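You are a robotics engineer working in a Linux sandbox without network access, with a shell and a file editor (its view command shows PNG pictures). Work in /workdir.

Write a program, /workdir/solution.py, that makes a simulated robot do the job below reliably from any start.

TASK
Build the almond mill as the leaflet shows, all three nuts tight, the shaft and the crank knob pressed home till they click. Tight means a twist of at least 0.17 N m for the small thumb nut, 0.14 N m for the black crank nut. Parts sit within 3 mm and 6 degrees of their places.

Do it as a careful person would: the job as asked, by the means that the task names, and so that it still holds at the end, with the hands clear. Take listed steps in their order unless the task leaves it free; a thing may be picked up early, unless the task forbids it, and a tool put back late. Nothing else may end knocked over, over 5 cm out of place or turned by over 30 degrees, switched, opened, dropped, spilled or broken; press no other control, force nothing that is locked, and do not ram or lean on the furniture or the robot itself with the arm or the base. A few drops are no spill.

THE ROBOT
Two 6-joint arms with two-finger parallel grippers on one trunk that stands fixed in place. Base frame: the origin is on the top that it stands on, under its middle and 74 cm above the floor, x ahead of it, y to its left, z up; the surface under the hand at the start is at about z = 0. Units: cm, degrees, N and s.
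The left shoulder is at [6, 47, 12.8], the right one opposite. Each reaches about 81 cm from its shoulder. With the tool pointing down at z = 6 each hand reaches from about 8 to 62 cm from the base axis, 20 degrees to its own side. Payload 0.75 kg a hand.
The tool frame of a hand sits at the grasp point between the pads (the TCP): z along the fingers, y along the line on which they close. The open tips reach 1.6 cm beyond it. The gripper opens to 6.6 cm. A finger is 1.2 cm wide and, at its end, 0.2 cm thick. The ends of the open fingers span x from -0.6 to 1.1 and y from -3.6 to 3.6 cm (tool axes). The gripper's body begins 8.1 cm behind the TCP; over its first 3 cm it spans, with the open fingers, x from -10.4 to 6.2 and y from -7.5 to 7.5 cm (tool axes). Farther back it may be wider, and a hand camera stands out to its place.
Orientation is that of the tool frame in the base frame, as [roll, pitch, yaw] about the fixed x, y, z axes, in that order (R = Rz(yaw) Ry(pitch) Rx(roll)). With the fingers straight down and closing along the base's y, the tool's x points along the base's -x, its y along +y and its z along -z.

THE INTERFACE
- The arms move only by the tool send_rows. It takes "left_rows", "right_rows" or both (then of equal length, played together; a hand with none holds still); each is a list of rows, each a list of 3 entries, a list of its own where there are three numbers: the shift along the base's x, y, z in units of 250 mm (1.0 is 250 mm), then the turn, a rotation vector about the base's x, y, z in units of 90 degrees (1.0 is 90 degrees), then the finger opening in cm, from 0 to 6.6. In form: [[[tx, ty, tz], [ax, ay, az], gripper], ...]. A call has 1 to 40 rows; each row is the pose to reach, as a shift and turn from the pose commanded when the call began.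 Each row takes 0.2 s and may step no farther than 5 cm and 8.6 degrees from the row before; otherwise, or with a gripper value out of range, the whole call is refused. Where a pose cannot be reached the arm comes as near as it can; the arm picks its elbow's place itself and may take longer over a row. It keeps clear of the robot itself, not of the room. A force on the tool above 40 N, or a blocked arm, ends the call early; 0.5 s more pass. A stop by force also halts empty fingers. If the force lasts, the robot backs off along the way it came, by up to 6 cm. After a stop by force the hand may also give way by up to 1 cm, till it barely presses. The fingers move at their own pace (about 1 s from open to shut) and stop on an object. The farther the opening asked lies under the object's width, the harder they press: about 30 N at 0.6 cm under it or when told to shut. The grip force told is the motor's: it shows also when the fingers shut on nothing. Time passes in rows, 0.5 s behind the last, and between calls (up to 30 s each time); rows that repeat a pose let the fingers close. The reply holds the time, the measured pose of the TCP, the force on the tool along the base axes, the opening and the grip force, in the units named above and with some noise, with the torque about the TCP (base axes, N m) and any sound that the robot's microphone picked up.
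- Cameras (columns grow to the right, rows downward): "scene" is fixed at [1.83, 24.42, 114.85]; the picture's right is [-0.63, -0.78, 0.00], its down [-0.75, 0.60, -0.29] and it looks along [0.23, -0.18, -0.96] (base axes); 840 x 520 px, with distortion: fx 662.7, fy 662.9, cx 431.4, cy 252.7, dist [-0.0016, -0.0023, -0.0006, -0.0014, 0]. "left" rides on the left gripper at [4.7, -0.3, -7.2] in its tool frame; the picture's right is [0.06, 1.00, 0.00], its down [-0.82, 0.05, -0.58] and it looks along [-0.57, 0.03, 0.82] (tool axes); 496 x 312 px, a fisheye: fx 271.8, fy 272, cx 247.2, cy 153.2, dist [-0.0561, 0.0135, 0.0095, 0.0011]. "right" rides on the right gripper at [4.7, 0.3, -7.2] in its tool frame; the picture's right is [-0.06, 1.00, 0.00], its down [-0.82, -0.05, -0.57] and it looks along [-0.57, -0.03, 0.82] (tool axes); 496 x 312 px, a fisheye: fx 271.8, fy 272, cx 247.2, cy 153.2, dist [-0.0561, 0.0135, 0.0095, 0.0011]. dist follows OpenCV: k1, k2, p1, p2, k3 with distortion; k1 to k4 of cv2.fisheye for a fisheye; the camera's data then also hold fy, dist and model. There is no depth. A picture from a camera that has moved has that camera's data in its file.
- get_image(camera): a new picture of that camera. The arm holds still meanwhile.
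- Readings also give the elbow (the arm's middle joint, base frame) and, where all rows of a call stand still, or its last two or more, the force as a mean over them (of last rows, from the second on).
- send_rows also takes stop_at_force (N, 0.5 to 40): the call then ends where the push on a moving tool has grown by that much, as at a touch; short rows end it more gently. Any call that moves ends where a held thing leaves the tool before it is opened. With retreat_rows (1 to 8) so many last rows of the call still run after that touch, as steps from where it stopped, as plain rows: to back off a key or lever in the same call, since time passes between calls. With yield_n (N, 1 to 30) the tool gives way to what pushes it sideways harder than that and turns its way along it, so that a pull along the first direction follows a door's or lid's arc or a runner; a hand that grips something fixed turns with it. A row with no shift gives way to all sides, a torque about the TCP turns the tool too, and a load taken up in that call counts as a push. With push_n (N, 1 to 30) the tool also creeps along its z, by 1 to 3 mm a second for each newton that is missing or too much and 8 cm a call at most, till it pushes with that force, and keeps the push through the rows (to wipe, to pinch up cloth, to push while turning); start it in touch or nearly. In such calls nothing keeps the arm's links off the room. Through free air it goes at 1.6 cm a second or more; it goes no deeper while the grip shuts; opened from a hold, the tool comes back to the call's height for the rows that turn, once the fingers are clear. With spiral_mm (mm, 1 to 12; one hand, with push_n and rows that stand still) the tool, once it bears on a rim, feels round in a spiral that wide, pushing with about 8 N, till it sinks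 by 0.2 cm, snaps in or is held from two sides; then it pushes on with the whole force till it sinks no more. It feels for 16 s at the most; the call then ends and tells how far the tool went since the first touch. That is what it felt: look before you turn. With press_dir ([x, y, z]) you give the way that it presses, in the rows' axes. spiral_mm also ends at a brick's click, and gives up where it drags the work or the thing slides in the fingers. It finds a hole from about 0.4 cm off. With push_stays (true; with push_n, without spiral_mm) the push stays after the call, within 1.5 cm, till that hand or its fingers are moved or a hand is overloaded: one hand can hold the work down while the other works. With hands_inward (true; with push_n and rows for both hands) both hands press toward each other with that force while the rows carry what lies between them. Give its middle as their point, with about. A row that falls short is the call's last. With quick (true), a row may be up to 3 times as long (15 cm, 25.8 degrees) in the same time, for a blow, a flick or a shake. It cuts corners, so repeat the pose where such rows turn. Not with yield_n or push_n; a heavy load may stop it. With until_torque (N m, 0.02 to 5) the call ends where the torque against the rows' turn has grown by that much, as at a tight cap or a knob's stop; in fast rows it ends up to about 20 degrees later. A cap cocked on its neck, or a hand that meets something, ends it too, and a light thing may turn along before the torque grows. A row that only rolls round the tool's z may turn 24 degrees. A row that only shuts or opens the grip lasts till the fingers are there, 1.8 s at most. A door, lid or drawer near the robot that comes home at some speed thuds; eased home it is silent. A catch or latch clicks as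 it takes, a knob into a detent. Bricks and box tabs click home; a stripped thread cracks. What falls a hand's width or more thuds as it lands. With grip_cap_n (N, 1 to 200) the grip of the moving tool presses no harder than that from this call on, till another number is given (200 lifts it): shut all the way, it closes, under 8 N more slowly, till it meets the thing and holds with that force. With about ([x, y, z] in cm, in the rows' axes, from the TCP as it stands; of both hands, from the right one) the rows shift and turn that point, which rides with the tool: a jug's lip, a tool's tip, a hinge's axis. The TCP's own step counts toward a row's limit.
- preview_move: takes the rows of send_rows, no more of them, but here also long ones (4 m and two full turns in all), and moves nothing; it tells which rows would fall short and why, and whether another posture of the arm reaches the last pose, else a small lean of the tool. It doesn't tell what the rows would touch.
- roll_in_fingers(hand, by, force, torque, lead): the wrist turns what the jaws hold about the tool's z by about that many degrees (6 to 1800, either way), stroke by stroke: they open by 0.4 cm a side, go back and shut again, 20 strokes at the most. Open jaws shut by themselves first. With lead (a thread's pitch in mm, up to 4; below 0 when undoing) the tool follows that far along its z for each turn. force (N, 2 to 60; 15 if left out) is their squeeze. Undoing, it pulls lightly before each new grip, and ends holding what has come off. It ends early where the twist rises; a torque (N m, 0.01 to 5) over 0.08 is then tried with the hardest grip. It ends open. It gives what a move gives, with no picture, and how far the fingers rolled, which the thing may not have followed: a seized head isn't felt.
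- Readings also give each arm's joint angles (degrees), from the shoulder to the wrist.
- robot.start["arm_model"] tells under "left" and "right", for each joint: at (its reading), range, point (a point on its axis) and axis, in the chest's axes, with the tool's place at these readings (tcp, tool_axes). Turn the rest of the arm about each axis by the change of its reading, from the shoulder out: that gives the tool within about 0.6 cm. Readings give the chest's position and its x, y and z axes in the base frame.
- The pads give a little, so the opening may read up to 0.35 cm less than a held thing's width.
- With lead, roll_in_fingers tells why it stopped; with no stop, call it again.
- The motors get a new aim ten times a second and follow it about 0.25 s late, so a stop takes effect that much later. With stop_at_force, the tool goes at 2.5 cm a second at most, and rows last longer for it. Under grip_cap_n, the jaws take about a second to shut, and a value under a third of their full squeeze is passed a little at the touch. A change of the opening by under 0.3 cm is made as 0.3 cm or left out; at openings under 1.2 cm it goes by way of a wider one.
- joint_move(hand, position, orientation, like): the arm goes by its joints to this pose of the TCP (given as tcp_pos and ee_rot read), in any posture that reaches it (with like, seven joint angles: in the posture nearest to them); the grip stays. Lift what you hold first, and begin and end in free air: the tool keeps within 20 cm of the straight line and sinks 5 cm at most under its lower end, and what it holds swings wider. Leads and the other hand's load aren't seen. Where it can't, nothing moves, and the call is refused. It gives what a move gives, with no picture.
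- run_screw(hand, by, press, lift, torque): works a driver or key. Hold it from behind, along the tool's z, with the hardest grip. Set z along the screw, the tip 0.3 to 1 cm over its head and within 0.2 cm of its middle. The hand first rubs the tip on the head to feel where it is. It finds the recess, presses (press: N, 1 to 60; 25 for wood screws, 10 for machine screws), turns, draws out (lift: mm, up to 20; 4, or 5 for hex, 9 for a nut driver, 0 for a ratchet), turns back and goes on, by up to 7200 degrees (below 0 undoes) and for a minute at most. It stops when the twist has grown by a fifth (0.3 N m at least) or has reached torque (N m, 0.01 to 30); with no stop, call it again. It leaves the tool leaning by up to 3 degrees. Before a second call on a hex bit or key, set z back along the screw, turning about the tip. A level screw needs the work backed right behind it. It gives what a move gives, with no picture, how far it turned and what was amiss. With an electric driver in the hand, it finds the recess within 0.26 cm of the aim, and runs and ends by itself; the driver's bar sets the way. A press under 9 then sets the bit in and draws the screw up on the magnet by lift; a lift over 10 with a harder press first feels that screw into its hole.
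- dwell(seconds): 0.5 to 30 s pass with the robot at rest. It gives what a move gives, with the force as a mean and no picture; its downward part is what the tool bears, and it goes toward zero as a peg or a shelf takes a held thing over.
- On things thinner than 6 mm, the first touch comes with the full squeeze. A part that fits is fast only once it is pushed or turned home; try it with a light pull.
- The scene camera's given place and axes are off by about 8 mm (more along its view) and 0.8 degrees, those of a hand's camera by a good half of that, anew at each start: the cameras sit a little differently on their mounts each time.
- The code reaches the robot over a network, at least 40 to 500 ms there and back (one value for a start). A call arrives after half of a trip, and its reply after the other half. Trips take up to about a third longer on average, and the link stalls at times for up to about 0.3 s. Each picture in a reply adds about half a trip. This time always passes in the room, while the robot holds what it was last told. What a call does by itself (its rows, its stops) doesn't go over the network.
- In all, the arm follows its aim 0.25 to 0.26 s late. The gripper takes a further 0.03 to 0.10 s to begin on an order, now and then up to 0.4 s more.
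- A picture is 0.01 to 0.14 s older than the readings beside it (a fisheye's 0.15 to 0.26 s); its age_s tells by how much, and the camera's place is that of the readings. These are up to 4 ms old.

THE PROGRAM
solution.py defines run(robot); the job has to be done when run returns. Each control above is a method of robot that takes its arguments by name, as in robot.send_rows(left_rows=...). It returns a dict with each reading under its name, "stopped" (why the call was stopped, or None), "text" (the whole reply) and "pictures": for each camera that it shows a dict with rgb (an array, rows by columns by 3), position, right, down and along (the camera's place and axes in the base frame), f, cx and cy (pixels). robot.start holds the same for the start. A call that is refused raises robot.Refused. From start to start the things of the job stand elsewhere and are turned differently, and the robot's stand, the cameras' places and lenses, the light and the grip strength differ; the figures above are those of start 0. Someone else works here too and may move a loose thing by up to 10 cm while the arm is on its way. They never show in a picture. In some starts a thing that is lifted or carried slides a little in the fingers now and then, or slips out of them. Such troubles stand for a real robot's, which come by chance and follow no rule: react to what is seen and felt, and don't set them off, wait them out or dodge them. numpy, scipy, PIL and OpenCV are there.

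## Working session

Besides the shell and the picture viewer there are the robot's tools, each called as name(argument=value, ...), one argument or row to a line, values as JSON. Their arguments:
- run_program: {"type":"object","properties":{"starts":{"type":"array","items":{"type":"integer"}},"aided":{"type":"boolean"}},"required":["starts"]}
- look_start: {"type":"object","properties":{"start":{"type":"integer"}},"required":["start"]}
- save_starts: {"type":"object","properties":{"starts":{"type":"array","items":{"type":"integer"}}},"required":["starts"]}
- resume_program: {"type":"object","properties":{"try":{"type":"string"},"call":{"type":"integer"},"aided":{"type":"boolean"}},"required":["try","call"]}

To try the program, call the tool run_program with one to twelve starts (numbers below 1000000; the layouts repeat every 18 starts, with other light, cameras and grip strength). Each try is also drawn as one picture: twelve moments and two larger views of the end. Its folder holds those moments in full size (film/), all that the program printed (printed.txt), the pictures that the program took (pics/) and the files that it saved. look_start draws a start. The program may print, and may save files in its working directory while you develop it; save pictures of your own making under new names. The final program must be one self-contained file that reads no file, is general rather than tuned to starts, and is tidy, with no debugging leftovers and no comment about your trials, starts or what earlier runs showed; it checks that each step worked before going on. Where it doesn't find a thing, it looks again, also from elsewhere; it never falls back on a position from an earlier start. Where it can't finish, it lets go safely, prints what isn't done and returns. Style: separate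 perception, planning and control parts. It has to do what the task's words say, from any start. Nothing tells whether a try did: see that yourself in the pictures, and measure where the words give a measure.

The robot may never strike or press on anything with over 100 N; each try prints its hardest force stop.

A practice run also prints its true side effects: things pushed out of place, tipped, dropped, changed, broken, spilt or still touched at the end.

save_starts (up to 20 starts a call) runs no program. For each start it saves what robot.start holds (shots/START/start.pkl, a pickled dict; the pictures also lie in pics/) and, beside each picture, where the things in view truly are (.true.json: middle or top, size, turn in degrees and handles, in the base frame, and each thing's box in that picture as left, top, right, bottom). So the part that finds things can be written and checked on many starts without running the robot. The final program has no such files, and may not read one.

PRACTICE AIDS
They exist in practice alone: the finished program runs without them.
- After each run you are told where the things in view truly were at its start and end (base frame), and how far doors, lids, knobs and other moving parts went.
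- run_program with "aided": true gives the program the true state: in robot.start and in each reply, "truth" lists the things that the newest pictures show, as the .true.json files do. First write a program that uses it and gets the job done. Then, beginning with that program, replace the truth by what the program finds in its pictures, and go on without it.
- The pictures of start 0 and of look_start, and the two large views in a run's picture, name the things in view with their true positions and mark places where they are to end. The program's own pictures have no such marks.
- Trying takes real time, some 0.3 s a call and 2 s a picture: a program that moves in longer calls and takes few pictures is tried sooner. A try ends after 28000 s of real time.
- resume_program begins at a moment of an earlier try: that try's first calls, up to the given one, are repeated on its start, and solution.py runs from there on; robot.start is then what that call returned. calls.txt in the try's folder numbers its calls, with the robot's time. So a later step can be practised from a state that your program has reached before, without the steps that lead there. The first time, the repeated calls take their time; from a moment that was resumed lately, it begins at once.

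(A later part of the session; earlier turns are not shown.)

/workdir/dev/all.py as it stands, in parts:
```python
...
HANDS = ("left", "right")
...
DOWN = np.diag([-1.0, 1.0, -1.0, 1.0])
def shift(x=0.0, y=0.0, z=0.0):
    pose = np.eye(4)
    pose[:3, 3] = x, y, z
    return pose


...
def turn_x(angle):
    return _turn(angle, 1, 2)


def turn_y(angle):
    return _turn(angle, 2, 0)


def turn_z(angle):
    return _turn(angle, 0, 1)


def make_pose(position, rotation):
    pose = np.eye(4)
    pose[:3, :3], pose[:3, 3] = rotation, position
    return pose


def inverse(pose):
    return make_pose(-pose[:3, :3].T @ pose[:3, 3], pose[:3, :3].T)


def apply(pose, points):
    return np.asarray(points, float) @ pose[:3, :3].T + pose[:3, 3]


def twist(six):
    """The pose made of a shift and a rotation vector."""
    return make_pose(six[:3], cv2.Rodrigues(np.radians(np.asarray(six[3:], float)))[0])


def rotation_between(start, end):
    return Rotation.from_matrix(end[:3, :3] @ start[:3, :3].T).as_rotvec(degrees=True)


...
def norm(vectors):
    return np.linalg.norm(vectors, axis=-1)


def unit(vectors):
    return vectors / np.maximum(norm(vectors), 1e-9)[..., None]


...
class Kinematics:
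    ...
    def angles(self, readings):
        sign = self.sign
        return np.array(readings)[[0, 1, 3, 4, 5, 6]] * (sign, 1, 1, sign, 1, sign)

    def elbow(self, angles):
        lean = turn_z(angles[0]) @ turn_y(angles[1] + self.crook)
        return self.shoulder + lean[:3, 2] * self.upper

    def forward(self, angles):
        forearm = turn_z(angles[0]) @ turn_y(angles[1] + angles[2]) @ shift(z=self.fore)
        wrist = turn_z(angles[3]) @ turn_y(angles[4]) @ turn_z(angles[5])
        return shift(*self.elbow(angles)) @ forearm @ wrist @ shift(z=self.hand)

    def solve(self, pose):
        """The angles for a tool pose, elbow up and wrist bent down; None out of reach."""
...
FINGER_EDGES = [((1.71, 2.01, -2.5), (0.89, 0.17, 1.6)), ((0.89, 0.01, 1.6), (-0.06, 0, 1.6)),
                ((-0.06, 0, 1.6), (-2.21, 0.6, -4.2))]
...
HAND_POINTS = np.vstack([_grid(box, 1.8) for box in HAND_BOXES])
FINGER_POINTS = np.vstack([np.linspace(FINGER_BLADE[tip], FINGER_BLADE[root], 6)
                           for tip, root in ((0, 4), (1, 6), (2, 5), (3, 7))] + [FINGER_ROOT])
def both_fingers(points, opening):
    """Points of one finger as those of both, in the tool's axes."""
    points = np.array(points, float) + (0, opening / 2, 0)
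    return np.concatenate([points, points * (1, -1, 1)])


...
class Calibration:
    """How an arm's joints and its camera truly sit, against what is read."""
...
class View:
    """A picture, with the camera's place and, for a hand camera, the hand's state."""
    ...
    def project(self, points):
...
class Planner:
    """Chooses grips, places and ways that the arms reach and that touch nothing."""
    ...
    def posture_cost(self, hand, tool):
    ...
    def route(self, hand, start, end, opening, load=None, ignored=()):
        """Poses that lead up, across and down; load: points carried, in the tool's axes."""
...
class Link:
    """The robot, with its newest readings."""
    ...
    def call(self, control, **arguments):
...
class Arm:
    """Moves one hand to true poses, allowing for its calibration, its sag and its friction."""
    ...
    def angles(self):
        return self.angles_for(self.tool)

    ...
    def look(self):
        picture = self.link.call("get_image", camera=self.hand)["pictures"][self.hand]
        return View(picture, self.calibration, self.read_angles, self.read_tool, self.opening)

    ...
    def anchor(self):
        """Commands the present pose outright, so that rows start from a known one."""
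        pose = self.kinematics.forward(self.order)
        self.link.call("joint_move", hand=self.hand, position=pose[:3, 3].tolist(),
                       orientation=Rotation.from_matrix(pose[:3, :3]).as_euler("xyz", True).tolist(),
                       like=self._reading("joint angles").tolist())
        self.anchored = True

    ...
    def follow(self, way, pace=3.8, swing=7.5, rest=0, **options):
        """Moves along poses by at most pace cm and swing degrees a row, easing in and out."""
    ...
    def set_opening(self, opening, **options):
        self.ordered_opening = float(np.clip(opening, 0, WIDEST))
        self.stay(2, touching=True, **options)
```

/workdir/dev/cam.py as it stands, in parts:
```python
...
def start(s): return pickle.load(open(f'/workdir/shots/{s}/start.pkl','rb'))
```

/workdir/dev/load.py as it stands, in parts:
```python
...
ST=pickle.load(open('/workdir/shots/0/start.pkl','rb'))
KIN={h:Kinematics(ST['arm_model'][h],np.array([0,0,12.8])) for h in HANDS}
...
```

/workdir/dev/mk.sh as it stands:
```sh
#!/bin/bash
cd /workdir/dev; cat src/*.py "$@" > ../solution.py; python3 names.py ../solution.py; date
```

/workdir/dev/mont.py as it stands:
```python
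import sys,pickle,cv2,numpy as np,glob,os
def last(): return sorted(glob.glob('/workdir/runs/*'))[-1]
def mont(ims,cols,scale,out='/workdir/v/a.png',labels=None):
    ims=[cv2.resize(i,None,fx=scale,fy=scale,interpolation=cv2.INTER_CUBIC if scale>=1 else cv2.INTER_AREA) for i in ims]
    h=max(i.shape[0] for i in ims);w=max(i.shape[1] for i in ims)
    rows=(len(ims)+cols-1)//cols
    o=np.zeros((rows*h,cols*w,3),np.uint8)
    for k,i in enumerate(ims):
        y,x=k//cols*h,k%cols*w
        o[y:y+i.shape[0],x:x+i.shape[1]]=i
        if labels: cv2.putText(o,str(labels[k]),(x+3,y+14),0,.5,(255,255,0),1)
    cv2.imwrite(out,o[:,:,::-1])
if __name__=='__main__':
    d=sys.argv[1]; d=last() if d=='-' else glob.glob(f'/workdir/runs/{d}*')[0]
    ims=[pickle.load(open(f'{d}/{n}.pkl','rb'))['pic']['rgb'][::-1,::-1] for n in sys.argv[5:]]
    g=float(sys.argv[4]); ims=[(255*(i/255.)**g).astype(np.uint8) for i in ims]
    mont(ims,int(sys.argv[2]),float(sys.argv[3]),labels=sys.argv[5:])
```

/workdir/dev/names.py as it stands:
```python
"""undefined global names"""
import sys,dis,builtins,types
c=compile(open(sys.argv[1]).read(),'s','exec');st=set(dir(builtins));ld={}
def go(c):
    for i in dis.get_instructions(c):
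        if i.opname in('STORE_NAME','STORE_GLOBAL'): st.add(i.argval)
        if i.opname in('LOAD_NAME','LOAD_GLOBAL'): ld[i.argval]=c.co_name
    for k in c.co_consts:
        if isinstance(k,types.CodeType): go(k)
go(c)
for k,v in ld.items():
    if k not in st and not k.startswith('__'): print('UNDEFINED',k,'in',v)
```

```bash
cd /workdir/dev; cat > t.py <<'EOF'
from load import *
for s in (0,1):
  R=pickle.load(open(f'/workdir/runs/022_start{s}/servo.pkl','rb'))
  for h in HANDS:
    for tag in ('zero','tiny','d.05','d.15','tap','long'):
        r=[x[h] for x in R if x['tag']==tag];e=np.array([x['p']-x['ap'] for x in r])*10;q=np.array([x['q']-x['aim'] for x in r])
        print(s,h[0],tag,'mean',e[2:].mean(0),'sd',e[2:].std(0),'dsd',np.diff(e[2:],axis=0).std(0),'q',q[2:].mean(0),q[2:].std(0))
        if s==0 and h=='left' and tag in('zero','d.15','tap'): print(e.T.round(1))
EOF
python3 t.py
```

```text
0 l zero mean [-2.32 -0.61 -6.02] sd [0.27 0.31 0.74] dsd [0.06 0.08 0.07] q [-0.28  0.66  0.14  0.    0.4  -0.03] [0.05 0.07 0.04 0.   0.   0.03]
[[-2.8 -2.8 -2.7 -2.7 -2.7 -2.6 -2.6 -2.5 -2.5 -2.4 -2.3 -2.3 -2.2 -2.1 -2.2 -2.1 -2.  -2.  -1.9 -1.9]
 [-1.5 -1.4 -1.2 -1.1 -1.  -1.  -0.9 -0.8 -0.8 -0.5 -0.5 -0.4 -0.4 -0.3 -0.4 -0.4 -0.3 -0.3 -0.3 -0.3]
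 [-4.3 -4.5 -4.6 -4.8 -5.  -5.2 -5.4 -5.6 -5.7 -6.  -6.2 -6.3 -6.4 -6.5 -6.6 -6.7 -6.7 -6.8 -6.9 -7. ]]
0 l tiny mean [-1.3  -0.12 -7.79] sd [0.12 0.06 0.23] dsd [0.07 0.06 0.06] q [-0.14  0.87  0.16  0.    0.39  0.06] [0.02 0.05 0.   0.   0.   0.  ]
0 l d.05 mean [-0.2  -0.5  -6.72] sd [0.18 0.21 0.39] dsd [0.19 0.23 0.44] q [-0.06  0.97 -0.19  0.    0.45  0.06] [0.04 0.   0.1  0.   0.06 0.  ]
0 l d.15 mean [-0.37  0.01 -6.46] sd [0.16 0.26 0.9 ] dsd [0.25 0.34 0.8 ] q [-0.04  0.89 -0.09  0.08  0.39  0.16] [0.   0.08 0.1  0.04 0.06 0.  ]
[[-0.1 -0.2 -0.3 -0.4 -0.5 -0.3 -0.6 -0.1 -0.2 -0.3 -0.1 -0.6 -0.2 -0.2 -0.5 -0.3 -0.5 -0.5 -0.4 -0.6]
 [-0.5 -0.4 -0.3 -0.2 -0.1 -0.3  0.2 -0.2 -0.3  0.1 -0.2  0.3 -0.3 -0.1  0.3  0.   0.5  0.3  0.1  0.4]
 [-6.2 -6.9 -7.4 -7.7 -8.4 -7.  -7.3 -6.8 -6.2 -7.  -5.7 -6.6 -6.  -5.6 -6.4 -5.6 -6.6 -6.  -4.8 -5.2]]
0 l tap mean [-0.28  0.27 -5.73] sd [0.27 0.34 0.88] dsd [0.38 0.45 0.94] q [-0.04  0.81 -0.15  0.1   0.43  0.16] [0.   0.02 0.15 0.   0.09 0.  ]
[[-0.6 -0.1 -0.3  0.  -0.6 -0.7 -0.1 -0.2  0.  -0.2 -0.6 -0.5  0.   0.4 -0.5 -0.6 -0.3 -0.4 -0.2 -0.2]
 [ 0.4  0.1  0.3  0.   0.5  0.7 -0.2  0.3 -0.4 -0.2  0.6  0.5  0.2 -0.3  0.2  0.6  0.5  0.6  0.5  0.5]
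 [-5.7 -4.5 -4.5 -4.8 -5.7 -6.  -4.6 -5.4 -4.5 -4.9 -7.  -6.3 -5.6 -4.7 -6.2 -7.4 -6.6 -6.4 -6.3 -6.2]]
0 l long mean [-0.72  1.23 -8.  ] sd [0.08 0.15 0.34] dsd [0.05 0.05 0.08] q [-0.04  0.92  0.16  0.1   0.37  0.16] [0.   0.   0.05 0.   0.   0.  ]
0 r zero mean [ 1.04 -0.74 -7.15] sd [0.41 0.23 0.09] dsd [0.04 0.07 0.06] q [-0.28  1.02  0.31  0.1  -0.01 -0.49] [0.04 0.07 0.09 0.   0.04 0.05]
0 r tiny mean [ 0.03 -1.   -6.82] sd [0.19 0.   0.08] dsd [0.06 0.   0.08] q [-0.16  0.8   0.49  0.1  -0.04 -0.45] [0.02 0.05 0.02 0.   0.   0.  ]
0 r d.05 mean [ 0.15 -0.37 -3.77] sd [0.13 0.18 0.7 ] dsd [0.17 0.22 0.3 ] q [-0.15  0.54  0.13  0.12  0.1  -0.35] [0.   0.11 0.07 0.04 0.07 0.  ]
0 r d.15 mean [ 0.04 -0.52 -1.44] sd [0.18 0.25 0.35] dsd [0.25 0.33 0.58] q [-0.15  0.23  0.05  0.2   0.11 -0.35] [0.   0.05 0.08 0.   0.07 0.  ]
0 r tap mean [-0.06 -0.5  -1.48] sd [0.15 0.28 0.33] dsd [0.17 0.27 0.49] q [-0.15  0.22  0.04  0.2   0.11 -0.35] [0.   0.04 0.08 0.   0.07 0.  ]
0 r long mean [-0.67 -1.25 -3.28] sd [0.22 0.21 0.37] dsd [0.08 0.17 0.22] q [-0.15  0.35  0.26  0.2   0.04 -0.35] [0.   0.05 0.07 0.   0.   0.  ]
1 l zero mean [ 0.19  2.47 -7.96] sd [0.08 0.36 0.07] dsd [0.07 0.05 0.03] q [ 0.25  0.75  0.36 -0.1   0.35  0.42] [0.05 0.04 0.06 0.   0.05 0.05]
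1 l tiny mean [ 0.06  1.33 -8.26] sd [0.06 0.21 0.11] dsd [0.03 0.08 0.05] q [ 0.17  0.88  0.24 -0.1   0.32  0.37] [0.   0.   0.05 0.   0.   0.  ]
1 l d.05 mean [ 0.37  0.17 -6.99] sd [0.21 0.24 0.52] dsd [0.19 0.2  0.57] q [ 0.07  0.99 -0.17 -0.1   0.43  0.37] [0.   0.03 0.1  0.   0.07 0.  ]
1 l d.15 mean [-0.28  0.33 -6.52] sd [0.23 0.2  0.85] dsd [0.26 0.28 0.93] q [ 0.04  0.89 -0.12  0.    0.43  0.35] [0.04 0.07 0.1  0.   0.08 0.04]
1 l tap mean [-0.52  0.37 -5.86] sd [0.18 0.15 0.52] dsd [0.26 0.2  0.73] q [-0.03  0.83 -0.12  0.    0.44  0.27] [0.   0.04 0.1  0.   0.06 0.  ]
1 l long mean [-0.8   0.8  -7.43] sd [0.16 0.07 0.3 ] dsd [0.05 0.05 0.05] q [-0.03  0.94  0.01  0.    0.4   0.27] [0.   0.   0.05 0.   0.   0.  ]
1 r zero mean [-0.95  0.91 -6.56] sd [0.13 0.44 0.16] dsd [0.1  0.06 0.11] q [0.19 1.06 0.11 0.03 0.19 0.18] [0.05 0.07 0.07 0.04 0.04 0.05]
1 r tiny mean [-0.96 -0.17 -6.19] sd [0.08 0.16 0.09] dsd [0.04 0.05 0.06] q [0.08 0.89 0.28 0.   0.17 0.12] [0.05 0.05 0.   0.   0.   0.  ]
1 r d.05 mean [-0.23 -0.23 -3.89] sd [0.17 0.25 0.52] dsd [0.24 0.34 0.38] q [0.02 0.65 0.05 0.   0.23 0.12] [0.   0.1  0.07 0.   0.06 0.  ]
1 r d.15 mean [-0.41 -0.71 -1.96] sd [0.24 0.3  0.38] dsd [0.35 0.4  0.47] q [0.02 0.3  0.03 0.   0.24 0.09] [0.   0.05 0.07 0.   0.05 0.04]
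1 r tap mean [-0.53 -0.93 -1.97] sd [0.2  0.29 0.33] dsd [0.27 0.36 0.48] q [0.02 0.29 0.05 0.   0.26 0.02] [0.   0.06 0.08 0.   0.05 0.  ]
1 r long mean [-0.67 -1.4  -3.38] sd [0.13 0.07 0.26] dsd [0.08 0.05 0.05] q [-0.08  0.41  0.22  0.    0.25  0.02] [0.   0.   0.04 0.   0.   0.  ]
```

```bash
cd /workdir/dev
cat fing2.py; cat > t.py <<'EOF'
from load import *
ims=[pickle.load(open(f'/workdir/shots/{s}/start.pkl','rb'))['pictures']['scene']['rgb'] for s in range(18)]
mont(ims,3,.62,labels=range(18))
EOF
python3 t.py
```

```text
from load import *
cal={h:Calibration(KIN[h],*c) for h,c in pickle.load(open('/workdir/dev/cal0.pkl','rb')).items()}
V={f'{h}{g}':oldview('005',f'{h}_grip{g}',cal) for h in 'lr' for g in (6.6,5,3.5,2,1)}
def ray(k,s,uv):
    v=V[k];o=(843 if k[1]=='2' else 0,530 if k[0]=='r' else 0);u=(np.array(uv)-o+.5)/1.7-.5
    P=apply(inverse(v.tool),[v.eye,v.eye+v.rays([u])[0]])*(1,s,1)-(0,v.opening/2,0);return P[0],P[1]-P[0]
def line(obs,z0,z1):
    N=[];d=[]
    for k,s,a,b in obs: o,r1=ray(k,s,a);r2=ray(k,s,b)[1];n=unit(np.cross(r1,r2));N.append(n);d.append(n@o)
    N=np.array(N);return [np.r_[np.linalg.lstsq(N[:,:2],d-N[:,2]*z,rcond=None)[0],z] for z in(z0,z1)]
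out=line([('l6.6',-1,(292,154),(100,222)),('l6.6',1,(574,171),(755,266)),('l2',-1,(1232,156),(1058,227)),('l2',1,(1326,161),(1492,255)),('r6.6',-1,(249,721),(5,830)),('r6.6',1,(558,702),(810,812)),('r2',-1,(1191,712),(966,838)),('r2',1,(1295,706),(1525,818))],1.6,-2.5)
inn=line([('l6.6',-1,(297,200),(205,490)),('l6.6',1,(570,212),(637,500)),('l2',-1,(1232,203),(1176,510)),('l2',1,(1323,207),(1367,510)),('r6.6',-1,(258,770),(181,1058)),('r6.6',1,(557,752),(646,1058)),('r2',-1,(1196,763),(1141,1058)),('r2',1,(1298,758),(1355,1058))],1.6,-4.2)
print(out,inn)
x=np.r_[out[1][:2],out[0][:2],inn[0][:2],inn[1][:2],out[0][1],np.zeros(12)];x0=x.copy()
def pts(x,k):
    v=V[k];A=(*x[0:2],-2.5);B=(*x[2:4],1.6);C=(*x[4:6],1.6);D=(*x[6:8],-4.2);B2=(x[2],x[8],1.6);o=[]
    c=cal[v.hand];v.calibrate(Calibration(c.kinematics,c.joints,c.mount+x[9+6*(k[0]=='r'):][:6]))
    for s in(-1,1):
        for a,b,n in((A,B,30),(B2,C,8),(C,D,30)):
            t=(np.arange(n)[:,None]+.5)/n;o.append([v.project(apply(v.tool,(np.array(a)*(1-t-e)+np.array(b)*(t+e)+(0,v.opening/2,0))*(1,s,1))) for e in(0,.001)])
    u=np.vstack([a for a,b in o]);return u,unit(np.vstack([b for a,b in o])-u)[:,::-1]*(1,-1)
st=np.r_[np.ones(9),([2000]*3+[100]*3)*2]
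for w in (2,1.5,1,.7,.7):
    rows=[]
    for k in V:
        u,n=pts(x,k);rows.append((np.array([((pts(x+e*1e-4,k)[0]-u)*n).sum(1)/1e-4 for e in np.eye(len(x))]).T,*V[k].edges_across(u,n,5)))
    sl,off,sure=(np.vstack(c) for c in zip(*rows));d=0*x
    for _ in range(6):
        b=sure*np.exp(-.5*((off-(sl@d)[:,None])/w)**2);s=b.sum(1);aim=(b*off).sum(1)/(s+1e-9);A=sl.T*(s/(s+.25));d=np.linalg.solve(A@sl+np.diag(st),A@aim-st*(x-x0))
    x+=d
print(x,np.median(abs(aim-sl@d)))
def tri(obs):
    A=np.zeros((3,3));b=np.zeros(3)
    for k,s,uv in obs: o,d=ray(k,s,uv);M=np.eye(3)-np.outer(d,d);A+=M;b+=M@o
    return np.linalg.solve(A,b)
print(tri([('l2',-1,(975,222)),('l2',1,(1590,256))]),tri([('l2',-1,(929,310)),('l2',1,(1631,335))]),tri([('l6.6',-1,(100,230)),('l6.6',1,(755,266)),('l2',-1,(1130,235)),('l2',1,(1462,256)),('r2',-1,(1005,845)),('r2',1,(1410,838))]))
print(ray('l2',-1,(975,222)),ray('r2',1,(1590,811)))
```

View /workdir/v/a.png

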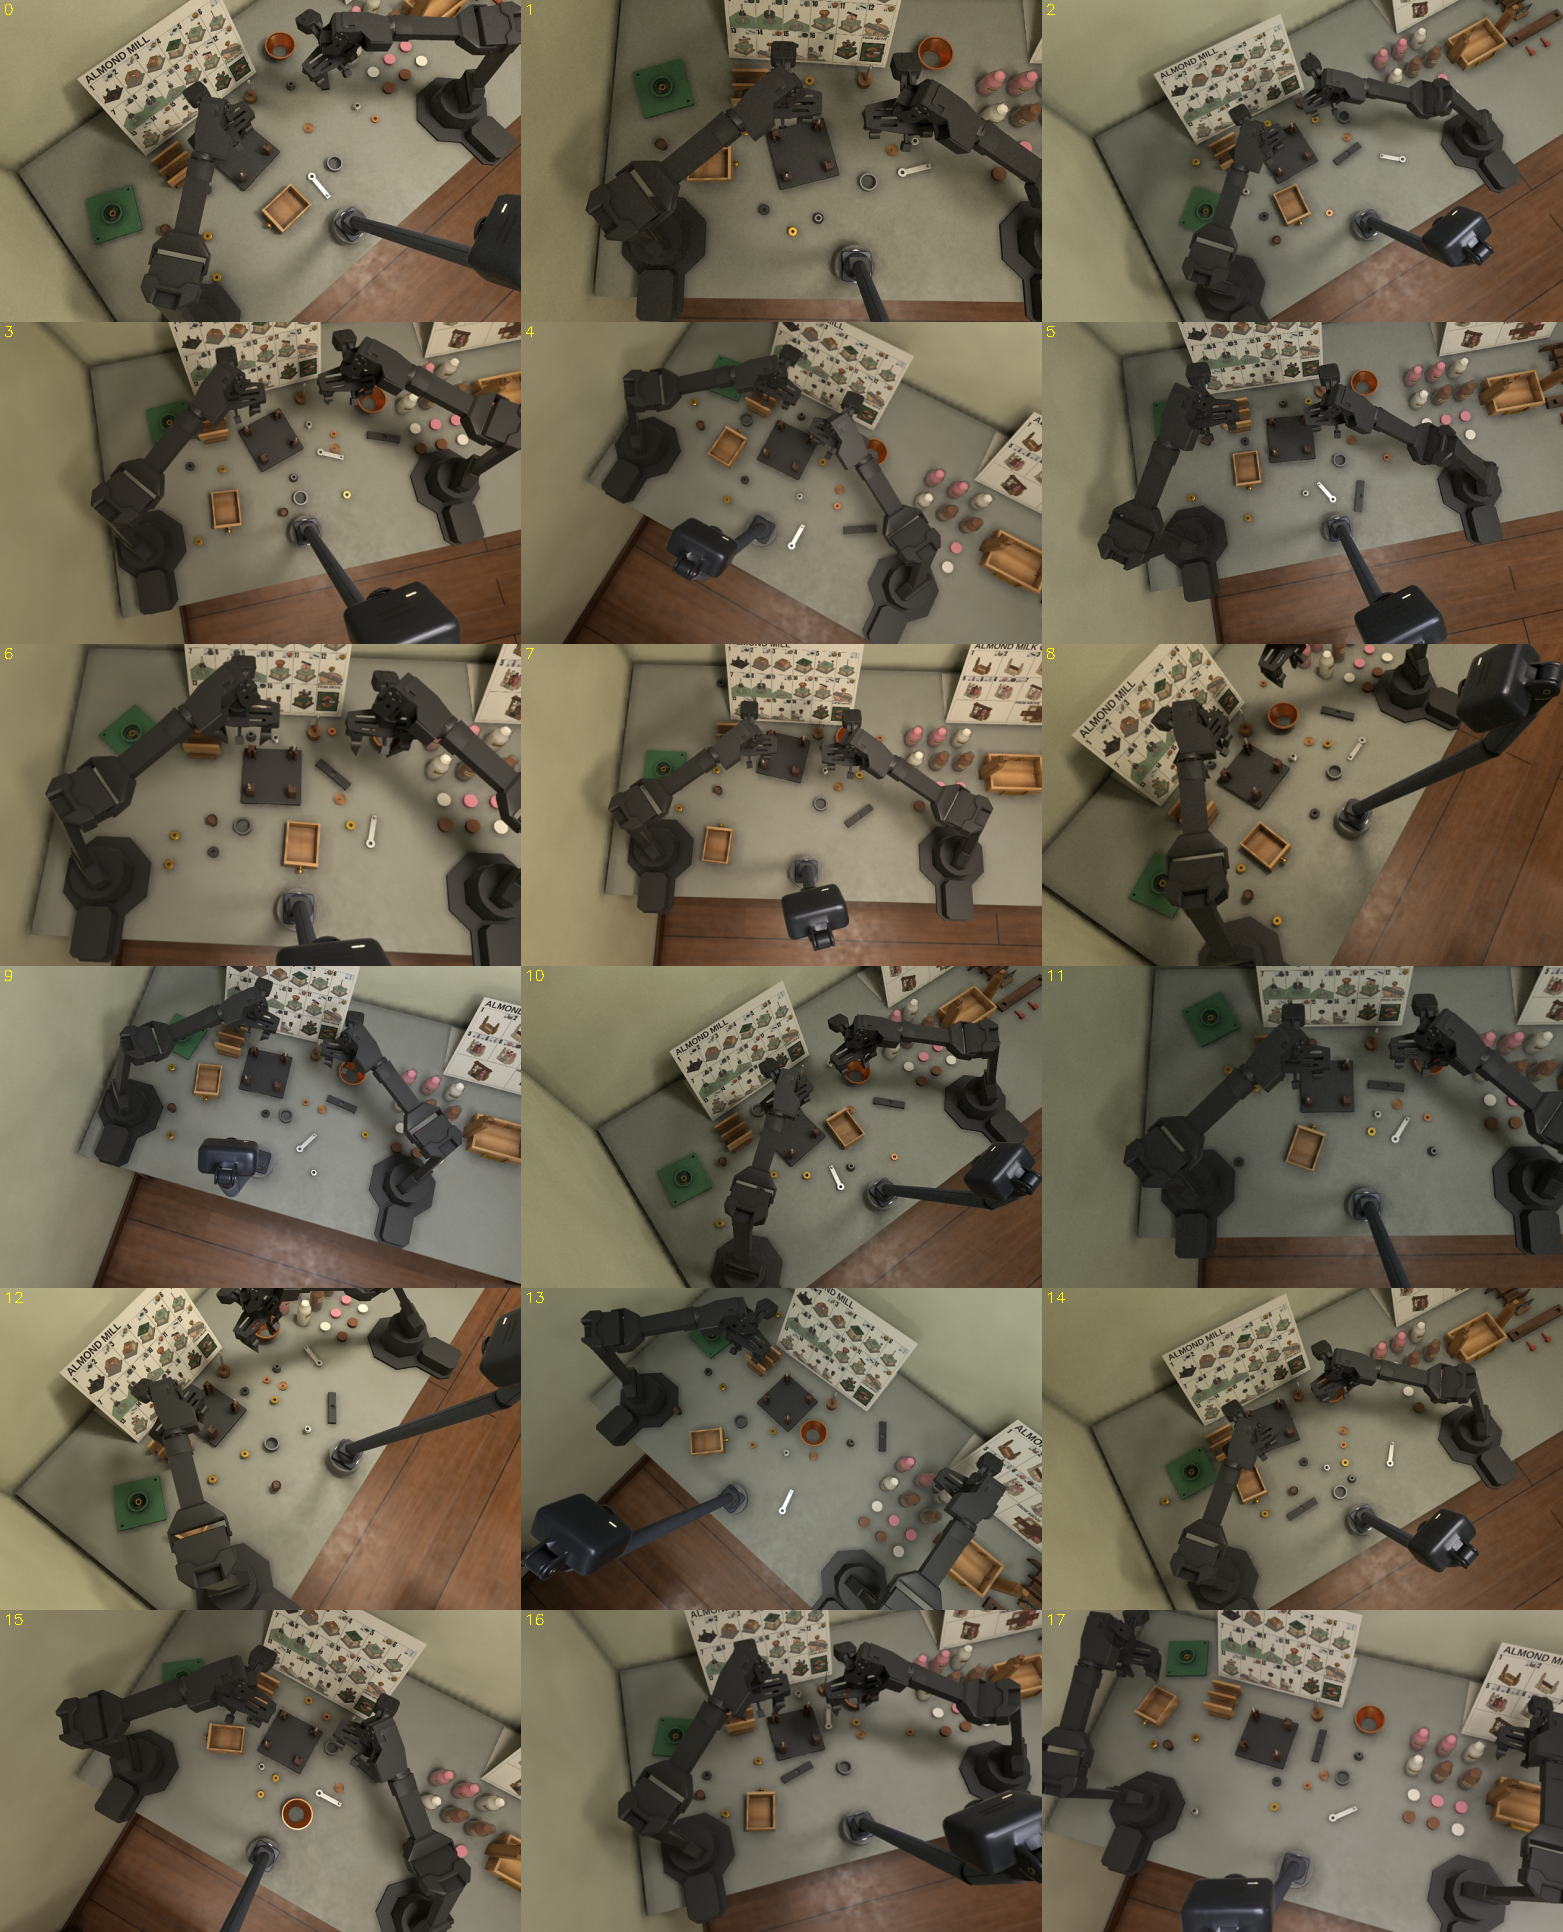

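```bash
cd /workdir/dev; cat > survey_opt.py <<'EOF'
from load import *
rng=np.random.default_rng(int(sys.argv[1]))
def mk(h):
    q=KIN[h].angles(ST[h+'_joint angles']);tool=make_pose(ST[h+'_tcp_pos'],KIN[h].forward(q)[:3,:3])
    v=View(ST['pictures'][h],Calibration(KIN[h]),q,tool,6.6);return v,inverse(tool)@v.pose,v.clear
M={h:mk(h) for h in HANDS};plan=Planner(KIN,[])
def pose(p): return shift(*p[:3])@turn_z(p[3])@turn_y(p[4])@turn_x(p[5])@DOWN
G=np.array([(x,y,0.5) for x in np.arange(0,66,3) for y in np.arange(-36,58,3) if not(x>50 and -10<y<32) and norm(np.array([x-3,abs(y)-47]))>12 and x*x+y*y>36])
LF=np.array([(50+t*.57,y,t*.82) for t in np.arange(2,28,5) for y in np.arange(-8,34,5)])
TP=G[rng.choice(len(G),25)]
def vis(h,cam,P):
    v=M[h][0];v.pose=cam;v.eye=cam[:3,3];u=v.project(P);ok=((u>10)&(u<v.size-11)).all(1);u=np.clip(u,0,v.size-1).astype(int)
    return ok&ER[h][u[:,1],u[:,0]]
ER={h:cv2.erode(M[h][2].astype(np.uint8),np.ones((21,21)))>0 for h in HANDS}
X=np.vstack([LF,TP])
C={h:[] for h in HANDS}
for h in HANDS:
    while len(C[h])<900:
        p=(rng.integers(12,46),rng.integers(-2,44) if h=='left' else rng.integers(-28,4),rng.integers(20,31),rng.integers(-18,18)*10,rng.integers(-4,5)*10,rng.integers(-3,4)*10)
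        t=pose(p)
        if plan.posture_cost(h,t)>.75: continue
        b=apply(t,HAND_POINTS)
        if norm(b[:,:2]).min()<14 or b[:,1].max()>52 or b[:,0].max()>54 or b[:,2].min()<19: continue
        q=KIN[h].solve(t);cam=t@M[h][1];d=G-cam[:3,3];w=vis(h,cam,G)*np.minimum(1,(36/norm(d))**2)*np.clip((-unit(d)[:,2]-.4)/.3,0,1)
        d=X-cam[:3,3];wx=vis(h,cam,X)*np.minimum(1,(35/norm(d))**2)*np.r_[np.clip((unit(d[:len(LF)])@(.82,0,-.57)-.55)/.25,0,1),np.ones(len(TP))*.3]
        def dirs(x,dX=0): c=KIN[h].forward(q+x[:6])@M[h][1]@twist(x[6:]);return unit(apply(inverse(c),X+dX))*272/.6*wx[:,None]
        r=dirs(np.zeros(12));J=np.zeros((len(X),3,24));o=12*(h=='right')
        for k in range(12): J[:,:,o+k]=(dirs(np.eye(12)[k]*1e-3)-r)/1e-3
        B=np.stack([(dirs(np.zeros(12),e*1e-3)-r)/1e-3 for e in np.eye(3)],2)
        C[h].append((p,w,np.einsum('nij,nik->jk',J,J),np.einsum('nij,nik->njk',B,J),np.einsum('nij,nik->njk',B,B),q))
# what matters: tool tilt, z, and xy differences at work poses
E=[]
for h in HANDS:
    for p in ((35,10,12,0,0,0),(25,30,3,90,0,0),(45,40,3,-90,0,0),(20,5,3,180,0,0)):
        t=pose(p if h=='left' else (p[0],-p[1],*p[2:]));q=KIN[h].solve(t);J=np.zeros((9,24))
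        for k in range(12):
            x=np.eye(12)[k]*1e-3;T=KIN[h].forward(q+x[:6]);m=M[h][1]@twist(x[6:])@inverse(M[h][1])
            J[:,k+12*(h=='right')]=np.r_[(T-t)[:3,3]*(.4,.4,1),rotation_between(t,T)*(.3,.3,0),2*(apply(m,(0,0,8))-(0,0,8))]/1e-3*(1 if h=='left' else .6)
        E.append(J)
E=np.vstack(E)
P0=np.eye(24)
for i,h in enumerate(HANDS):
    F=both_fingers([p for e in FINGER_EDGES for p in e],6.6);f=lambda x:unit(apply(inverse(M[h][1]@twist(x)),F)).ravel()*272/1.5
    J=np.array([(f(e*1e-3)-f(0*e))/1e-3 for e in np.eye(6)]);P0[12*i+6:12*i+12,12*i+6:12*i+12]+=J@J.T
def score(S,verb=False):
    w=sum(c[1] for c in S);A=sum(c[2] for c in S);W=sum(c[3] for c in S);V=sum(c[4] for c in S)+np.eye(3)*1e-4
    H=P0+A-np.einsum('nij,nik->jk',W,np.linalg.solve(V,W));var=np.einsum('ij,ji->i',E,np.linalg.solve(H,E.T))
    if verb: print('cover',np.percentile(w,[1,5,25,50]),'sd mm',(np.sqrt(var)*10).reshape(8,9)[[0,4]])
    return np.exp(-1.2*w).mean()*6+np.sqrt(var.mean())*10
hs=['left']*10+['right']*7;S=[C[h][rng.integers(900)] for h in hs]
for it in range(4):
    for i,h in enumerate(hs): S[i]=min(C[h],key=lambda c:score(S[:i]+[c]+S[i+1:]))
print(score(S,True))
for h in HANDS:
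    for c in sorted([c for c,k in zip(S,hs) if k==h],key=lambda c:c[5][5]): print(h,tuple(map(int,c[0])),c[5].round())
EOF
(python3 survey_opt.py 1 > s1.txt &  python3 survey_opt.py 2 > s2.txt; wait); cat s1.txt s2.txt
```

```text
cover [1.36 2.04 2.83 3.41] sd mm [[0.22 0.21 0.71 0.19 0.22 0.   0.31 0.29 0.46]
 [0.14 0.14 0.41 0.13 0.14 0.   0.22 0.19 0.29]]
0.4348978726786779
left (32, 8, 28, 70, 10, -10) [ -55.   14.   63.   -2.   89. -126.]
left (27, 33, 24, 100, 30, -10) [ -17.  -37.  126.  -23.   69. -116.]
left (29, 34, 22, 60, 20, -30) [ -9. -35. 130. -30.  64. -67.]
left (23, 7, 26, 0, 40, -10) [-51.  23.  61. -40. 110. -64.]
left (23, 7, 26, 0, 40, -10) [-51.  23.  61. -40. 110. -64.]
left (36, 40, 29, 40, 20, 0) [ -4.  -0.  81. -15. 113. -49.]
left (37, 2, 23, -30, -20, 0) [-59.  27.  53.  10.  82. -29.]
left (25, 43, 27, -110, 30, 0) [-41. -29. 115.  29. 104.  74.]
left (39, 36, 29, -180, 40, -30) [-44. -11. 103.  48.  85. 122.]
left (12, 20, 21, 110, 30, -20) [-100.  -28.  127.   35.   69.  135.]
right (41, 1, 25, -170, 40, 0) [  64.   33.   46.  -32.   77. -125.]
right (44, -18, 26, -170, 40, 30) [  56.   18.   73.  -48.   88. -122.]
right (31, -22, 22, 90, 30, 0) [ 54.  14.  78. -18. 112. -39.]
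right (39, -27, 23, -60, 40, 10) [11.  3. 96. 41. 86. 70.]
right (36, -3, 21, -40, 20, 10) [48. 29. 55. 20. 87. 91.]
right (25, -26, 24, -110, 40, 0) [ 31. -36. 128.  28.  58. 133.]
right (23, -17, 26, -120, 40, -20) [ 44. -24. 118.  36.  57. 144.]
cover [1.09 1.65 2.66 3.37] sd mm [[0.26 0.23 0.81 0.21 0.2  0.   0.29 0.28 0.44]
 [0.14 0.17 0.46 0.18 0.24 0.   0.24 0.22 0.29]]
0.5032565348215219
left (28, 34, 20, 100, 10, -10) [ -30.  -29.  124.   -1.   71. -130.]
left (13, 25, 22, -10, -20, 0) [-89. -29. 121.  20.  84. -81.]
left (29, 16, 23, 50, 40, -20) [-34.  -8. 110. -44.  65. -77.]
left (43, 36, 22, 60, 10, 10) [-13.  14.  75.  -7. 104. -73.]
left (43, 33, 26, 60, 30, -20) [ -4.  -0.  91. -35.  83. -67.]
left (26, 17, 27, -20, 40, -30) [-36.  11.  80. -43. 112. -35.]
left (43, 22, 27, 0, -20, -10) [-35.   3.  82.   3.  74. -34.]
left (22, 42, 24, -20, 20, 20) [-35. -23. 115.  16. 111.  -8.]
left (26, 42, 23, -60, -10, 0) [ -6. -33. 120.  -8.  87.  54.]
left (27, 2, 28, 140, 30, -10) [-75.  14.  67.  25.  80. 142.]
right (45, -19, 22, -170, 40, 20) [  52.   12.   87.  -44.   71. -120.]
right (15, -16, 29, -150, 40, -10) [  91.  -27.  113.  -31.   65. -117.]
right (35, -4, 30, 40, -20, 0) [58. 23. 46. -6. 92. 17.]
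right (15, -21, 25, 10, 10, 10) [ 61. -18. 105.  14.  91.  52.]
right (12, -28, 24, -30, 30, 0) [ 44. -30. 121.  29.  97.  75.]
right (37, -17, 25, -40, 20, 10) [34. 10. 76. 22. 90. 77.]
right (33, -25, 22, -70, 40, 10) [ 18. -11. 113.  42.  72.  80.]
```

```bash
cd /workdir/dev; cat > x6.py <<'EOF'
SURVEY={'left':[(32,8,28,70,10,-10),(27,33,24,100,30,-10),(29,34,22,60,20,-30),(23,7,26,0,40,-10),(36,40,29,40,20,0),(43,22,27,0,-20,-10),(37,2,23,-30,-20,0),(25,43,27,-110,30,0),(39,36,29,-180,40,-30),(12,20,21,110,30,-20)],
'right':[(41,1,25,-170,40,0),(44,-18,26,-170,40,30),(31,-22,22,90,30,0),(35,-4,30,40,-20,0),(39,-27,23,-60,40,10),(36,-3,21,-40,20,10),(25,-26,24,-110,40,0),(23,-17,26,-120,40,-20)]}
REST={'left':(34,42,26,0,0,0),'right':(30,-36,26,20,0,0)}
def station(p): return shift(*p[:3])@turn_z(p[3])@turn_y(p[4])@turn_x(p[5])@DOWN
def run(robot):
    link=Link(robot);arms={h:Arm(link,h) for h in HANDS};plan=Planner({h:a.kinematics for h,a in arms.items()},[])
    def go(h,p): arms[h].follow(plan.route(h,arms[h].tool,station(p),6.6),rest=1)
    def scene(): View(link.call('get_image',camera='scene')['pictures']['scene'],Calibration())
    for h in HANDS: go(h,REST[h]);arms[h].anchor()
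    scene()
    for h in HANDS:
        for k,p in enumerate(SURVEY[h]):
            go(h,p);arms[h].look()
        arms[h].set_opening(2.5);arms[h].look();arms[h].ordered_opening=6.6
        if h=='left': scene()
        go(h,REST[h])
EOF
./mk.sh harness.py x6.py; cat > t.py <<'EOF'
from load import *
exec(open('x6.py').read())
plan=Planner(KIN,[])
def chk(h,a,b):
    R=plan.route(h,a,b,6.6);P=np.vstack([apply(t,np.vstack([HAND_POINTS,both_fingers(FINGER_POINTS,6.6)])) for t in R]);E=np.array([KIN[h].elbow(KIN[h].solve(t)) for t in R])
    return np.r_[P[:,2].min(),norm(P[:,:2]).min(),P[:,1].max(),P[:,0].max(),E[:,1].max()]
for h in HANDS:
    S=[REST[h]]+SURVEY[h]+[REST[h]]
    print(np.array([chk(h,station(a),station(b)) for a,b in zip(S,S[1:])]).T.round())
for s in range(18):
    st=pickle.load(open(f'/workdir/shots/{s}/start.pkl','rb'))
    print(s,*[(st[h+'_tcp_pos'],chk(h,KIN[h].forward(KIN[h].angles(st[h+'_joint angles'])),station(REST[h])).round().tolist()) for h in HANDS],np.array(st['arm_model']['left']['point'][1]))
EOF
python3 t.py
```

```text
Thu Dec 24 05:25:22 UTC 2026
[[24. 22. 19. 19. 24. 24. 21. 21. 26. 19. 19.]
 [25. 25. 37. 22. 22. 40. 28. 28. 34. 17. 17.]
 [50. 49. 50. 50. 51. 51. 31. 46. 46. 40. 50.]
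 [47. 40. 34. 43. 50. 51. 50. 44. 42. 42. 45.]
 [47. 51. 51. 49. 47. 47. 43. 53. 53. 56. 56.]]
[[ 24.  23.  20.  21.  21.  19.  19.  23.  22.]
 [ 24.  24.  27.  26.  26.  32.  30.  25.  25.]
 [  8.   8.  -6.   2.   2.   1.   1. -14. -14.]
 [ 46.  46.  46.  42.  52.  50.  47.  31.  41.]
 [-28. -28. -35. -32. -32. -32. -32. -52. -48.]]
0 ([32.71, 13.48, 23.71], [22.0, 29.0, 50.0, 48.0, 47.0]) ([31.06, -16.7, 23.77], [22.0, 29.0, -9.0, 43.0, -39.0]) [ 6. 47.  0.]
1 ([30.67, 17.68, 23.83], [22.0, 30.0, 50.0, 46.0, 47.0]) ([28.29, -5.21, 26.54], [24.0, 22.0, 3.0, 45.0, -30.0]) [ 6. 47.  0.]
2 ([29.96, 18.86, 26.23], [24.0, 30.0, 50.0, 45.0, 47.0]) ([34.81, -5.15, 23.45], [22.0, 29.0, 3.0, 48.0, -28.0]) [ 6. 47.  0.]
3 ([32.86, 12.9, 23.71], [22.0, 29.0, 50.0, 48.0, 47.0]) ([32.1, -14.56, 23.77], [22.0, 29.0, -7.0, 44.0, -37.0]) [ 6. 47.  0.]
4 ([32.68, 13.39, 23.65], [22.0, 29.0, 50.0, 48.0, 47.0]) ([27.08, -9.78, 27.93], [24.0, 23.0, -2.0, 43.0, -35.0]) [ 6. 47.  0.]
5 ([31.27, 27.82, 31.69], [24.0, 35.0, 50.0, 45.0, 47.0]) ([28.71, -2.35, 26.12], [24.0, 22.0, 4.0, 45.0, -27.0]) [ 6. 47.  0.]
6 ([32.54, 13.8, 27.43], [24.0, 29.0, 50.0, 47.0, 47.0]) ([32.59, -13.47, 23.56], [22.0, 29.0, -6.0, 45.0, -36.0]) [ 6. 47.  0.]
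7 ([30.61, 17.67, 23.66], [22.0, 29.0, 50.0, 46.0, 47.0]) ([26.93, -10.2, 27.99], [24.0, 23.0, -2.0, 43.0, -35.0]) [ 6. 47.  0.]
8 ([33.1, 12.2, 23.58], [22.0, 29.0, 50.0, 48.0, 47.0]) ([31.27, -16.36, 26.5], [24.0, 29.0, -9.0, 43.0, -39.0]) [ 6. 47.  0.]
9 ([33.34, 11.5, 23.53], [22.0, 29.0, 50.0, 48.0, 47.0]) ([30.75, -17.3, 23.67], [22.0, 29.0, -10.0, 43.0, -40.0]) [ 6. 47.  0.]
10 ([32.98, 12.67, 23.63], [22.0, 29.0, 50.0, 48.0, 47.0]) ([33.44, -10.9, 23.59], [22.0, 29.0, -3.0, 46.0, -34.0]) [ 6. 47.  0.]
11 ([30.62, 17.8, 26.29], [24.0, 30.0, 50.0, 46.0, 47.0]) ([33.77, -9.73, 23.54], [22.0, 29.0, -2.0, 46.0, -33.0]) [ 6. 47.  0.]
12 ([34.04, 24.23, 23.84], [22.0, 36.0, 50.0, 46.0, 47.0]) ([34.51, -6.71, 23.59], [22.0, 29.0, 1.0, 47.0, -30.0]) [ 6. 47.  0.]
13 ([35.56, 22.02, 23.79], [22.0, 36.0, 50.0, 47.0, 47.0]) ([39.56, -46.86, 23.13], [22.0, 39.0, -28.0, 50.0, -47.0]) [ 6. 47.  0.]
14 ([29.46, 19.59, 26.09], [24.0, 30.0, 50.0, 45.0, 47.0]) ([34.01, -8.94, 23.68], [22.0, 29.0, -1.0, 46.0, -32.0]) [ 6. 47.  0.]
15 ([28.55, 21.0, 30.61], [24.0, 30.0, 50.0, 45.0, 47.0]) ([34.49, -7.03, 23.55], [22.0, 29.0, 1.0, 47.0, -30.0]) [ 6. 47.  0.]
16 ([28.43, 21.16, 31.48], [24.0, 30.0, 50.0, 45.0, 47.0]) ([28.61, -2.71, 23.51], [22.0, 23.0, 5.0, 45.0, -28.0]) [ 6. 47.  0.]
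17 ([33.92, 48.73, 28.19], [24.0, 47.0, 56.0, 45.0, 47.0]) ([39.5, -47.01, 20.22], [19.0, 39.0, -28.0, 50.0, -47.0]) [ 6. 47.  0.]
```

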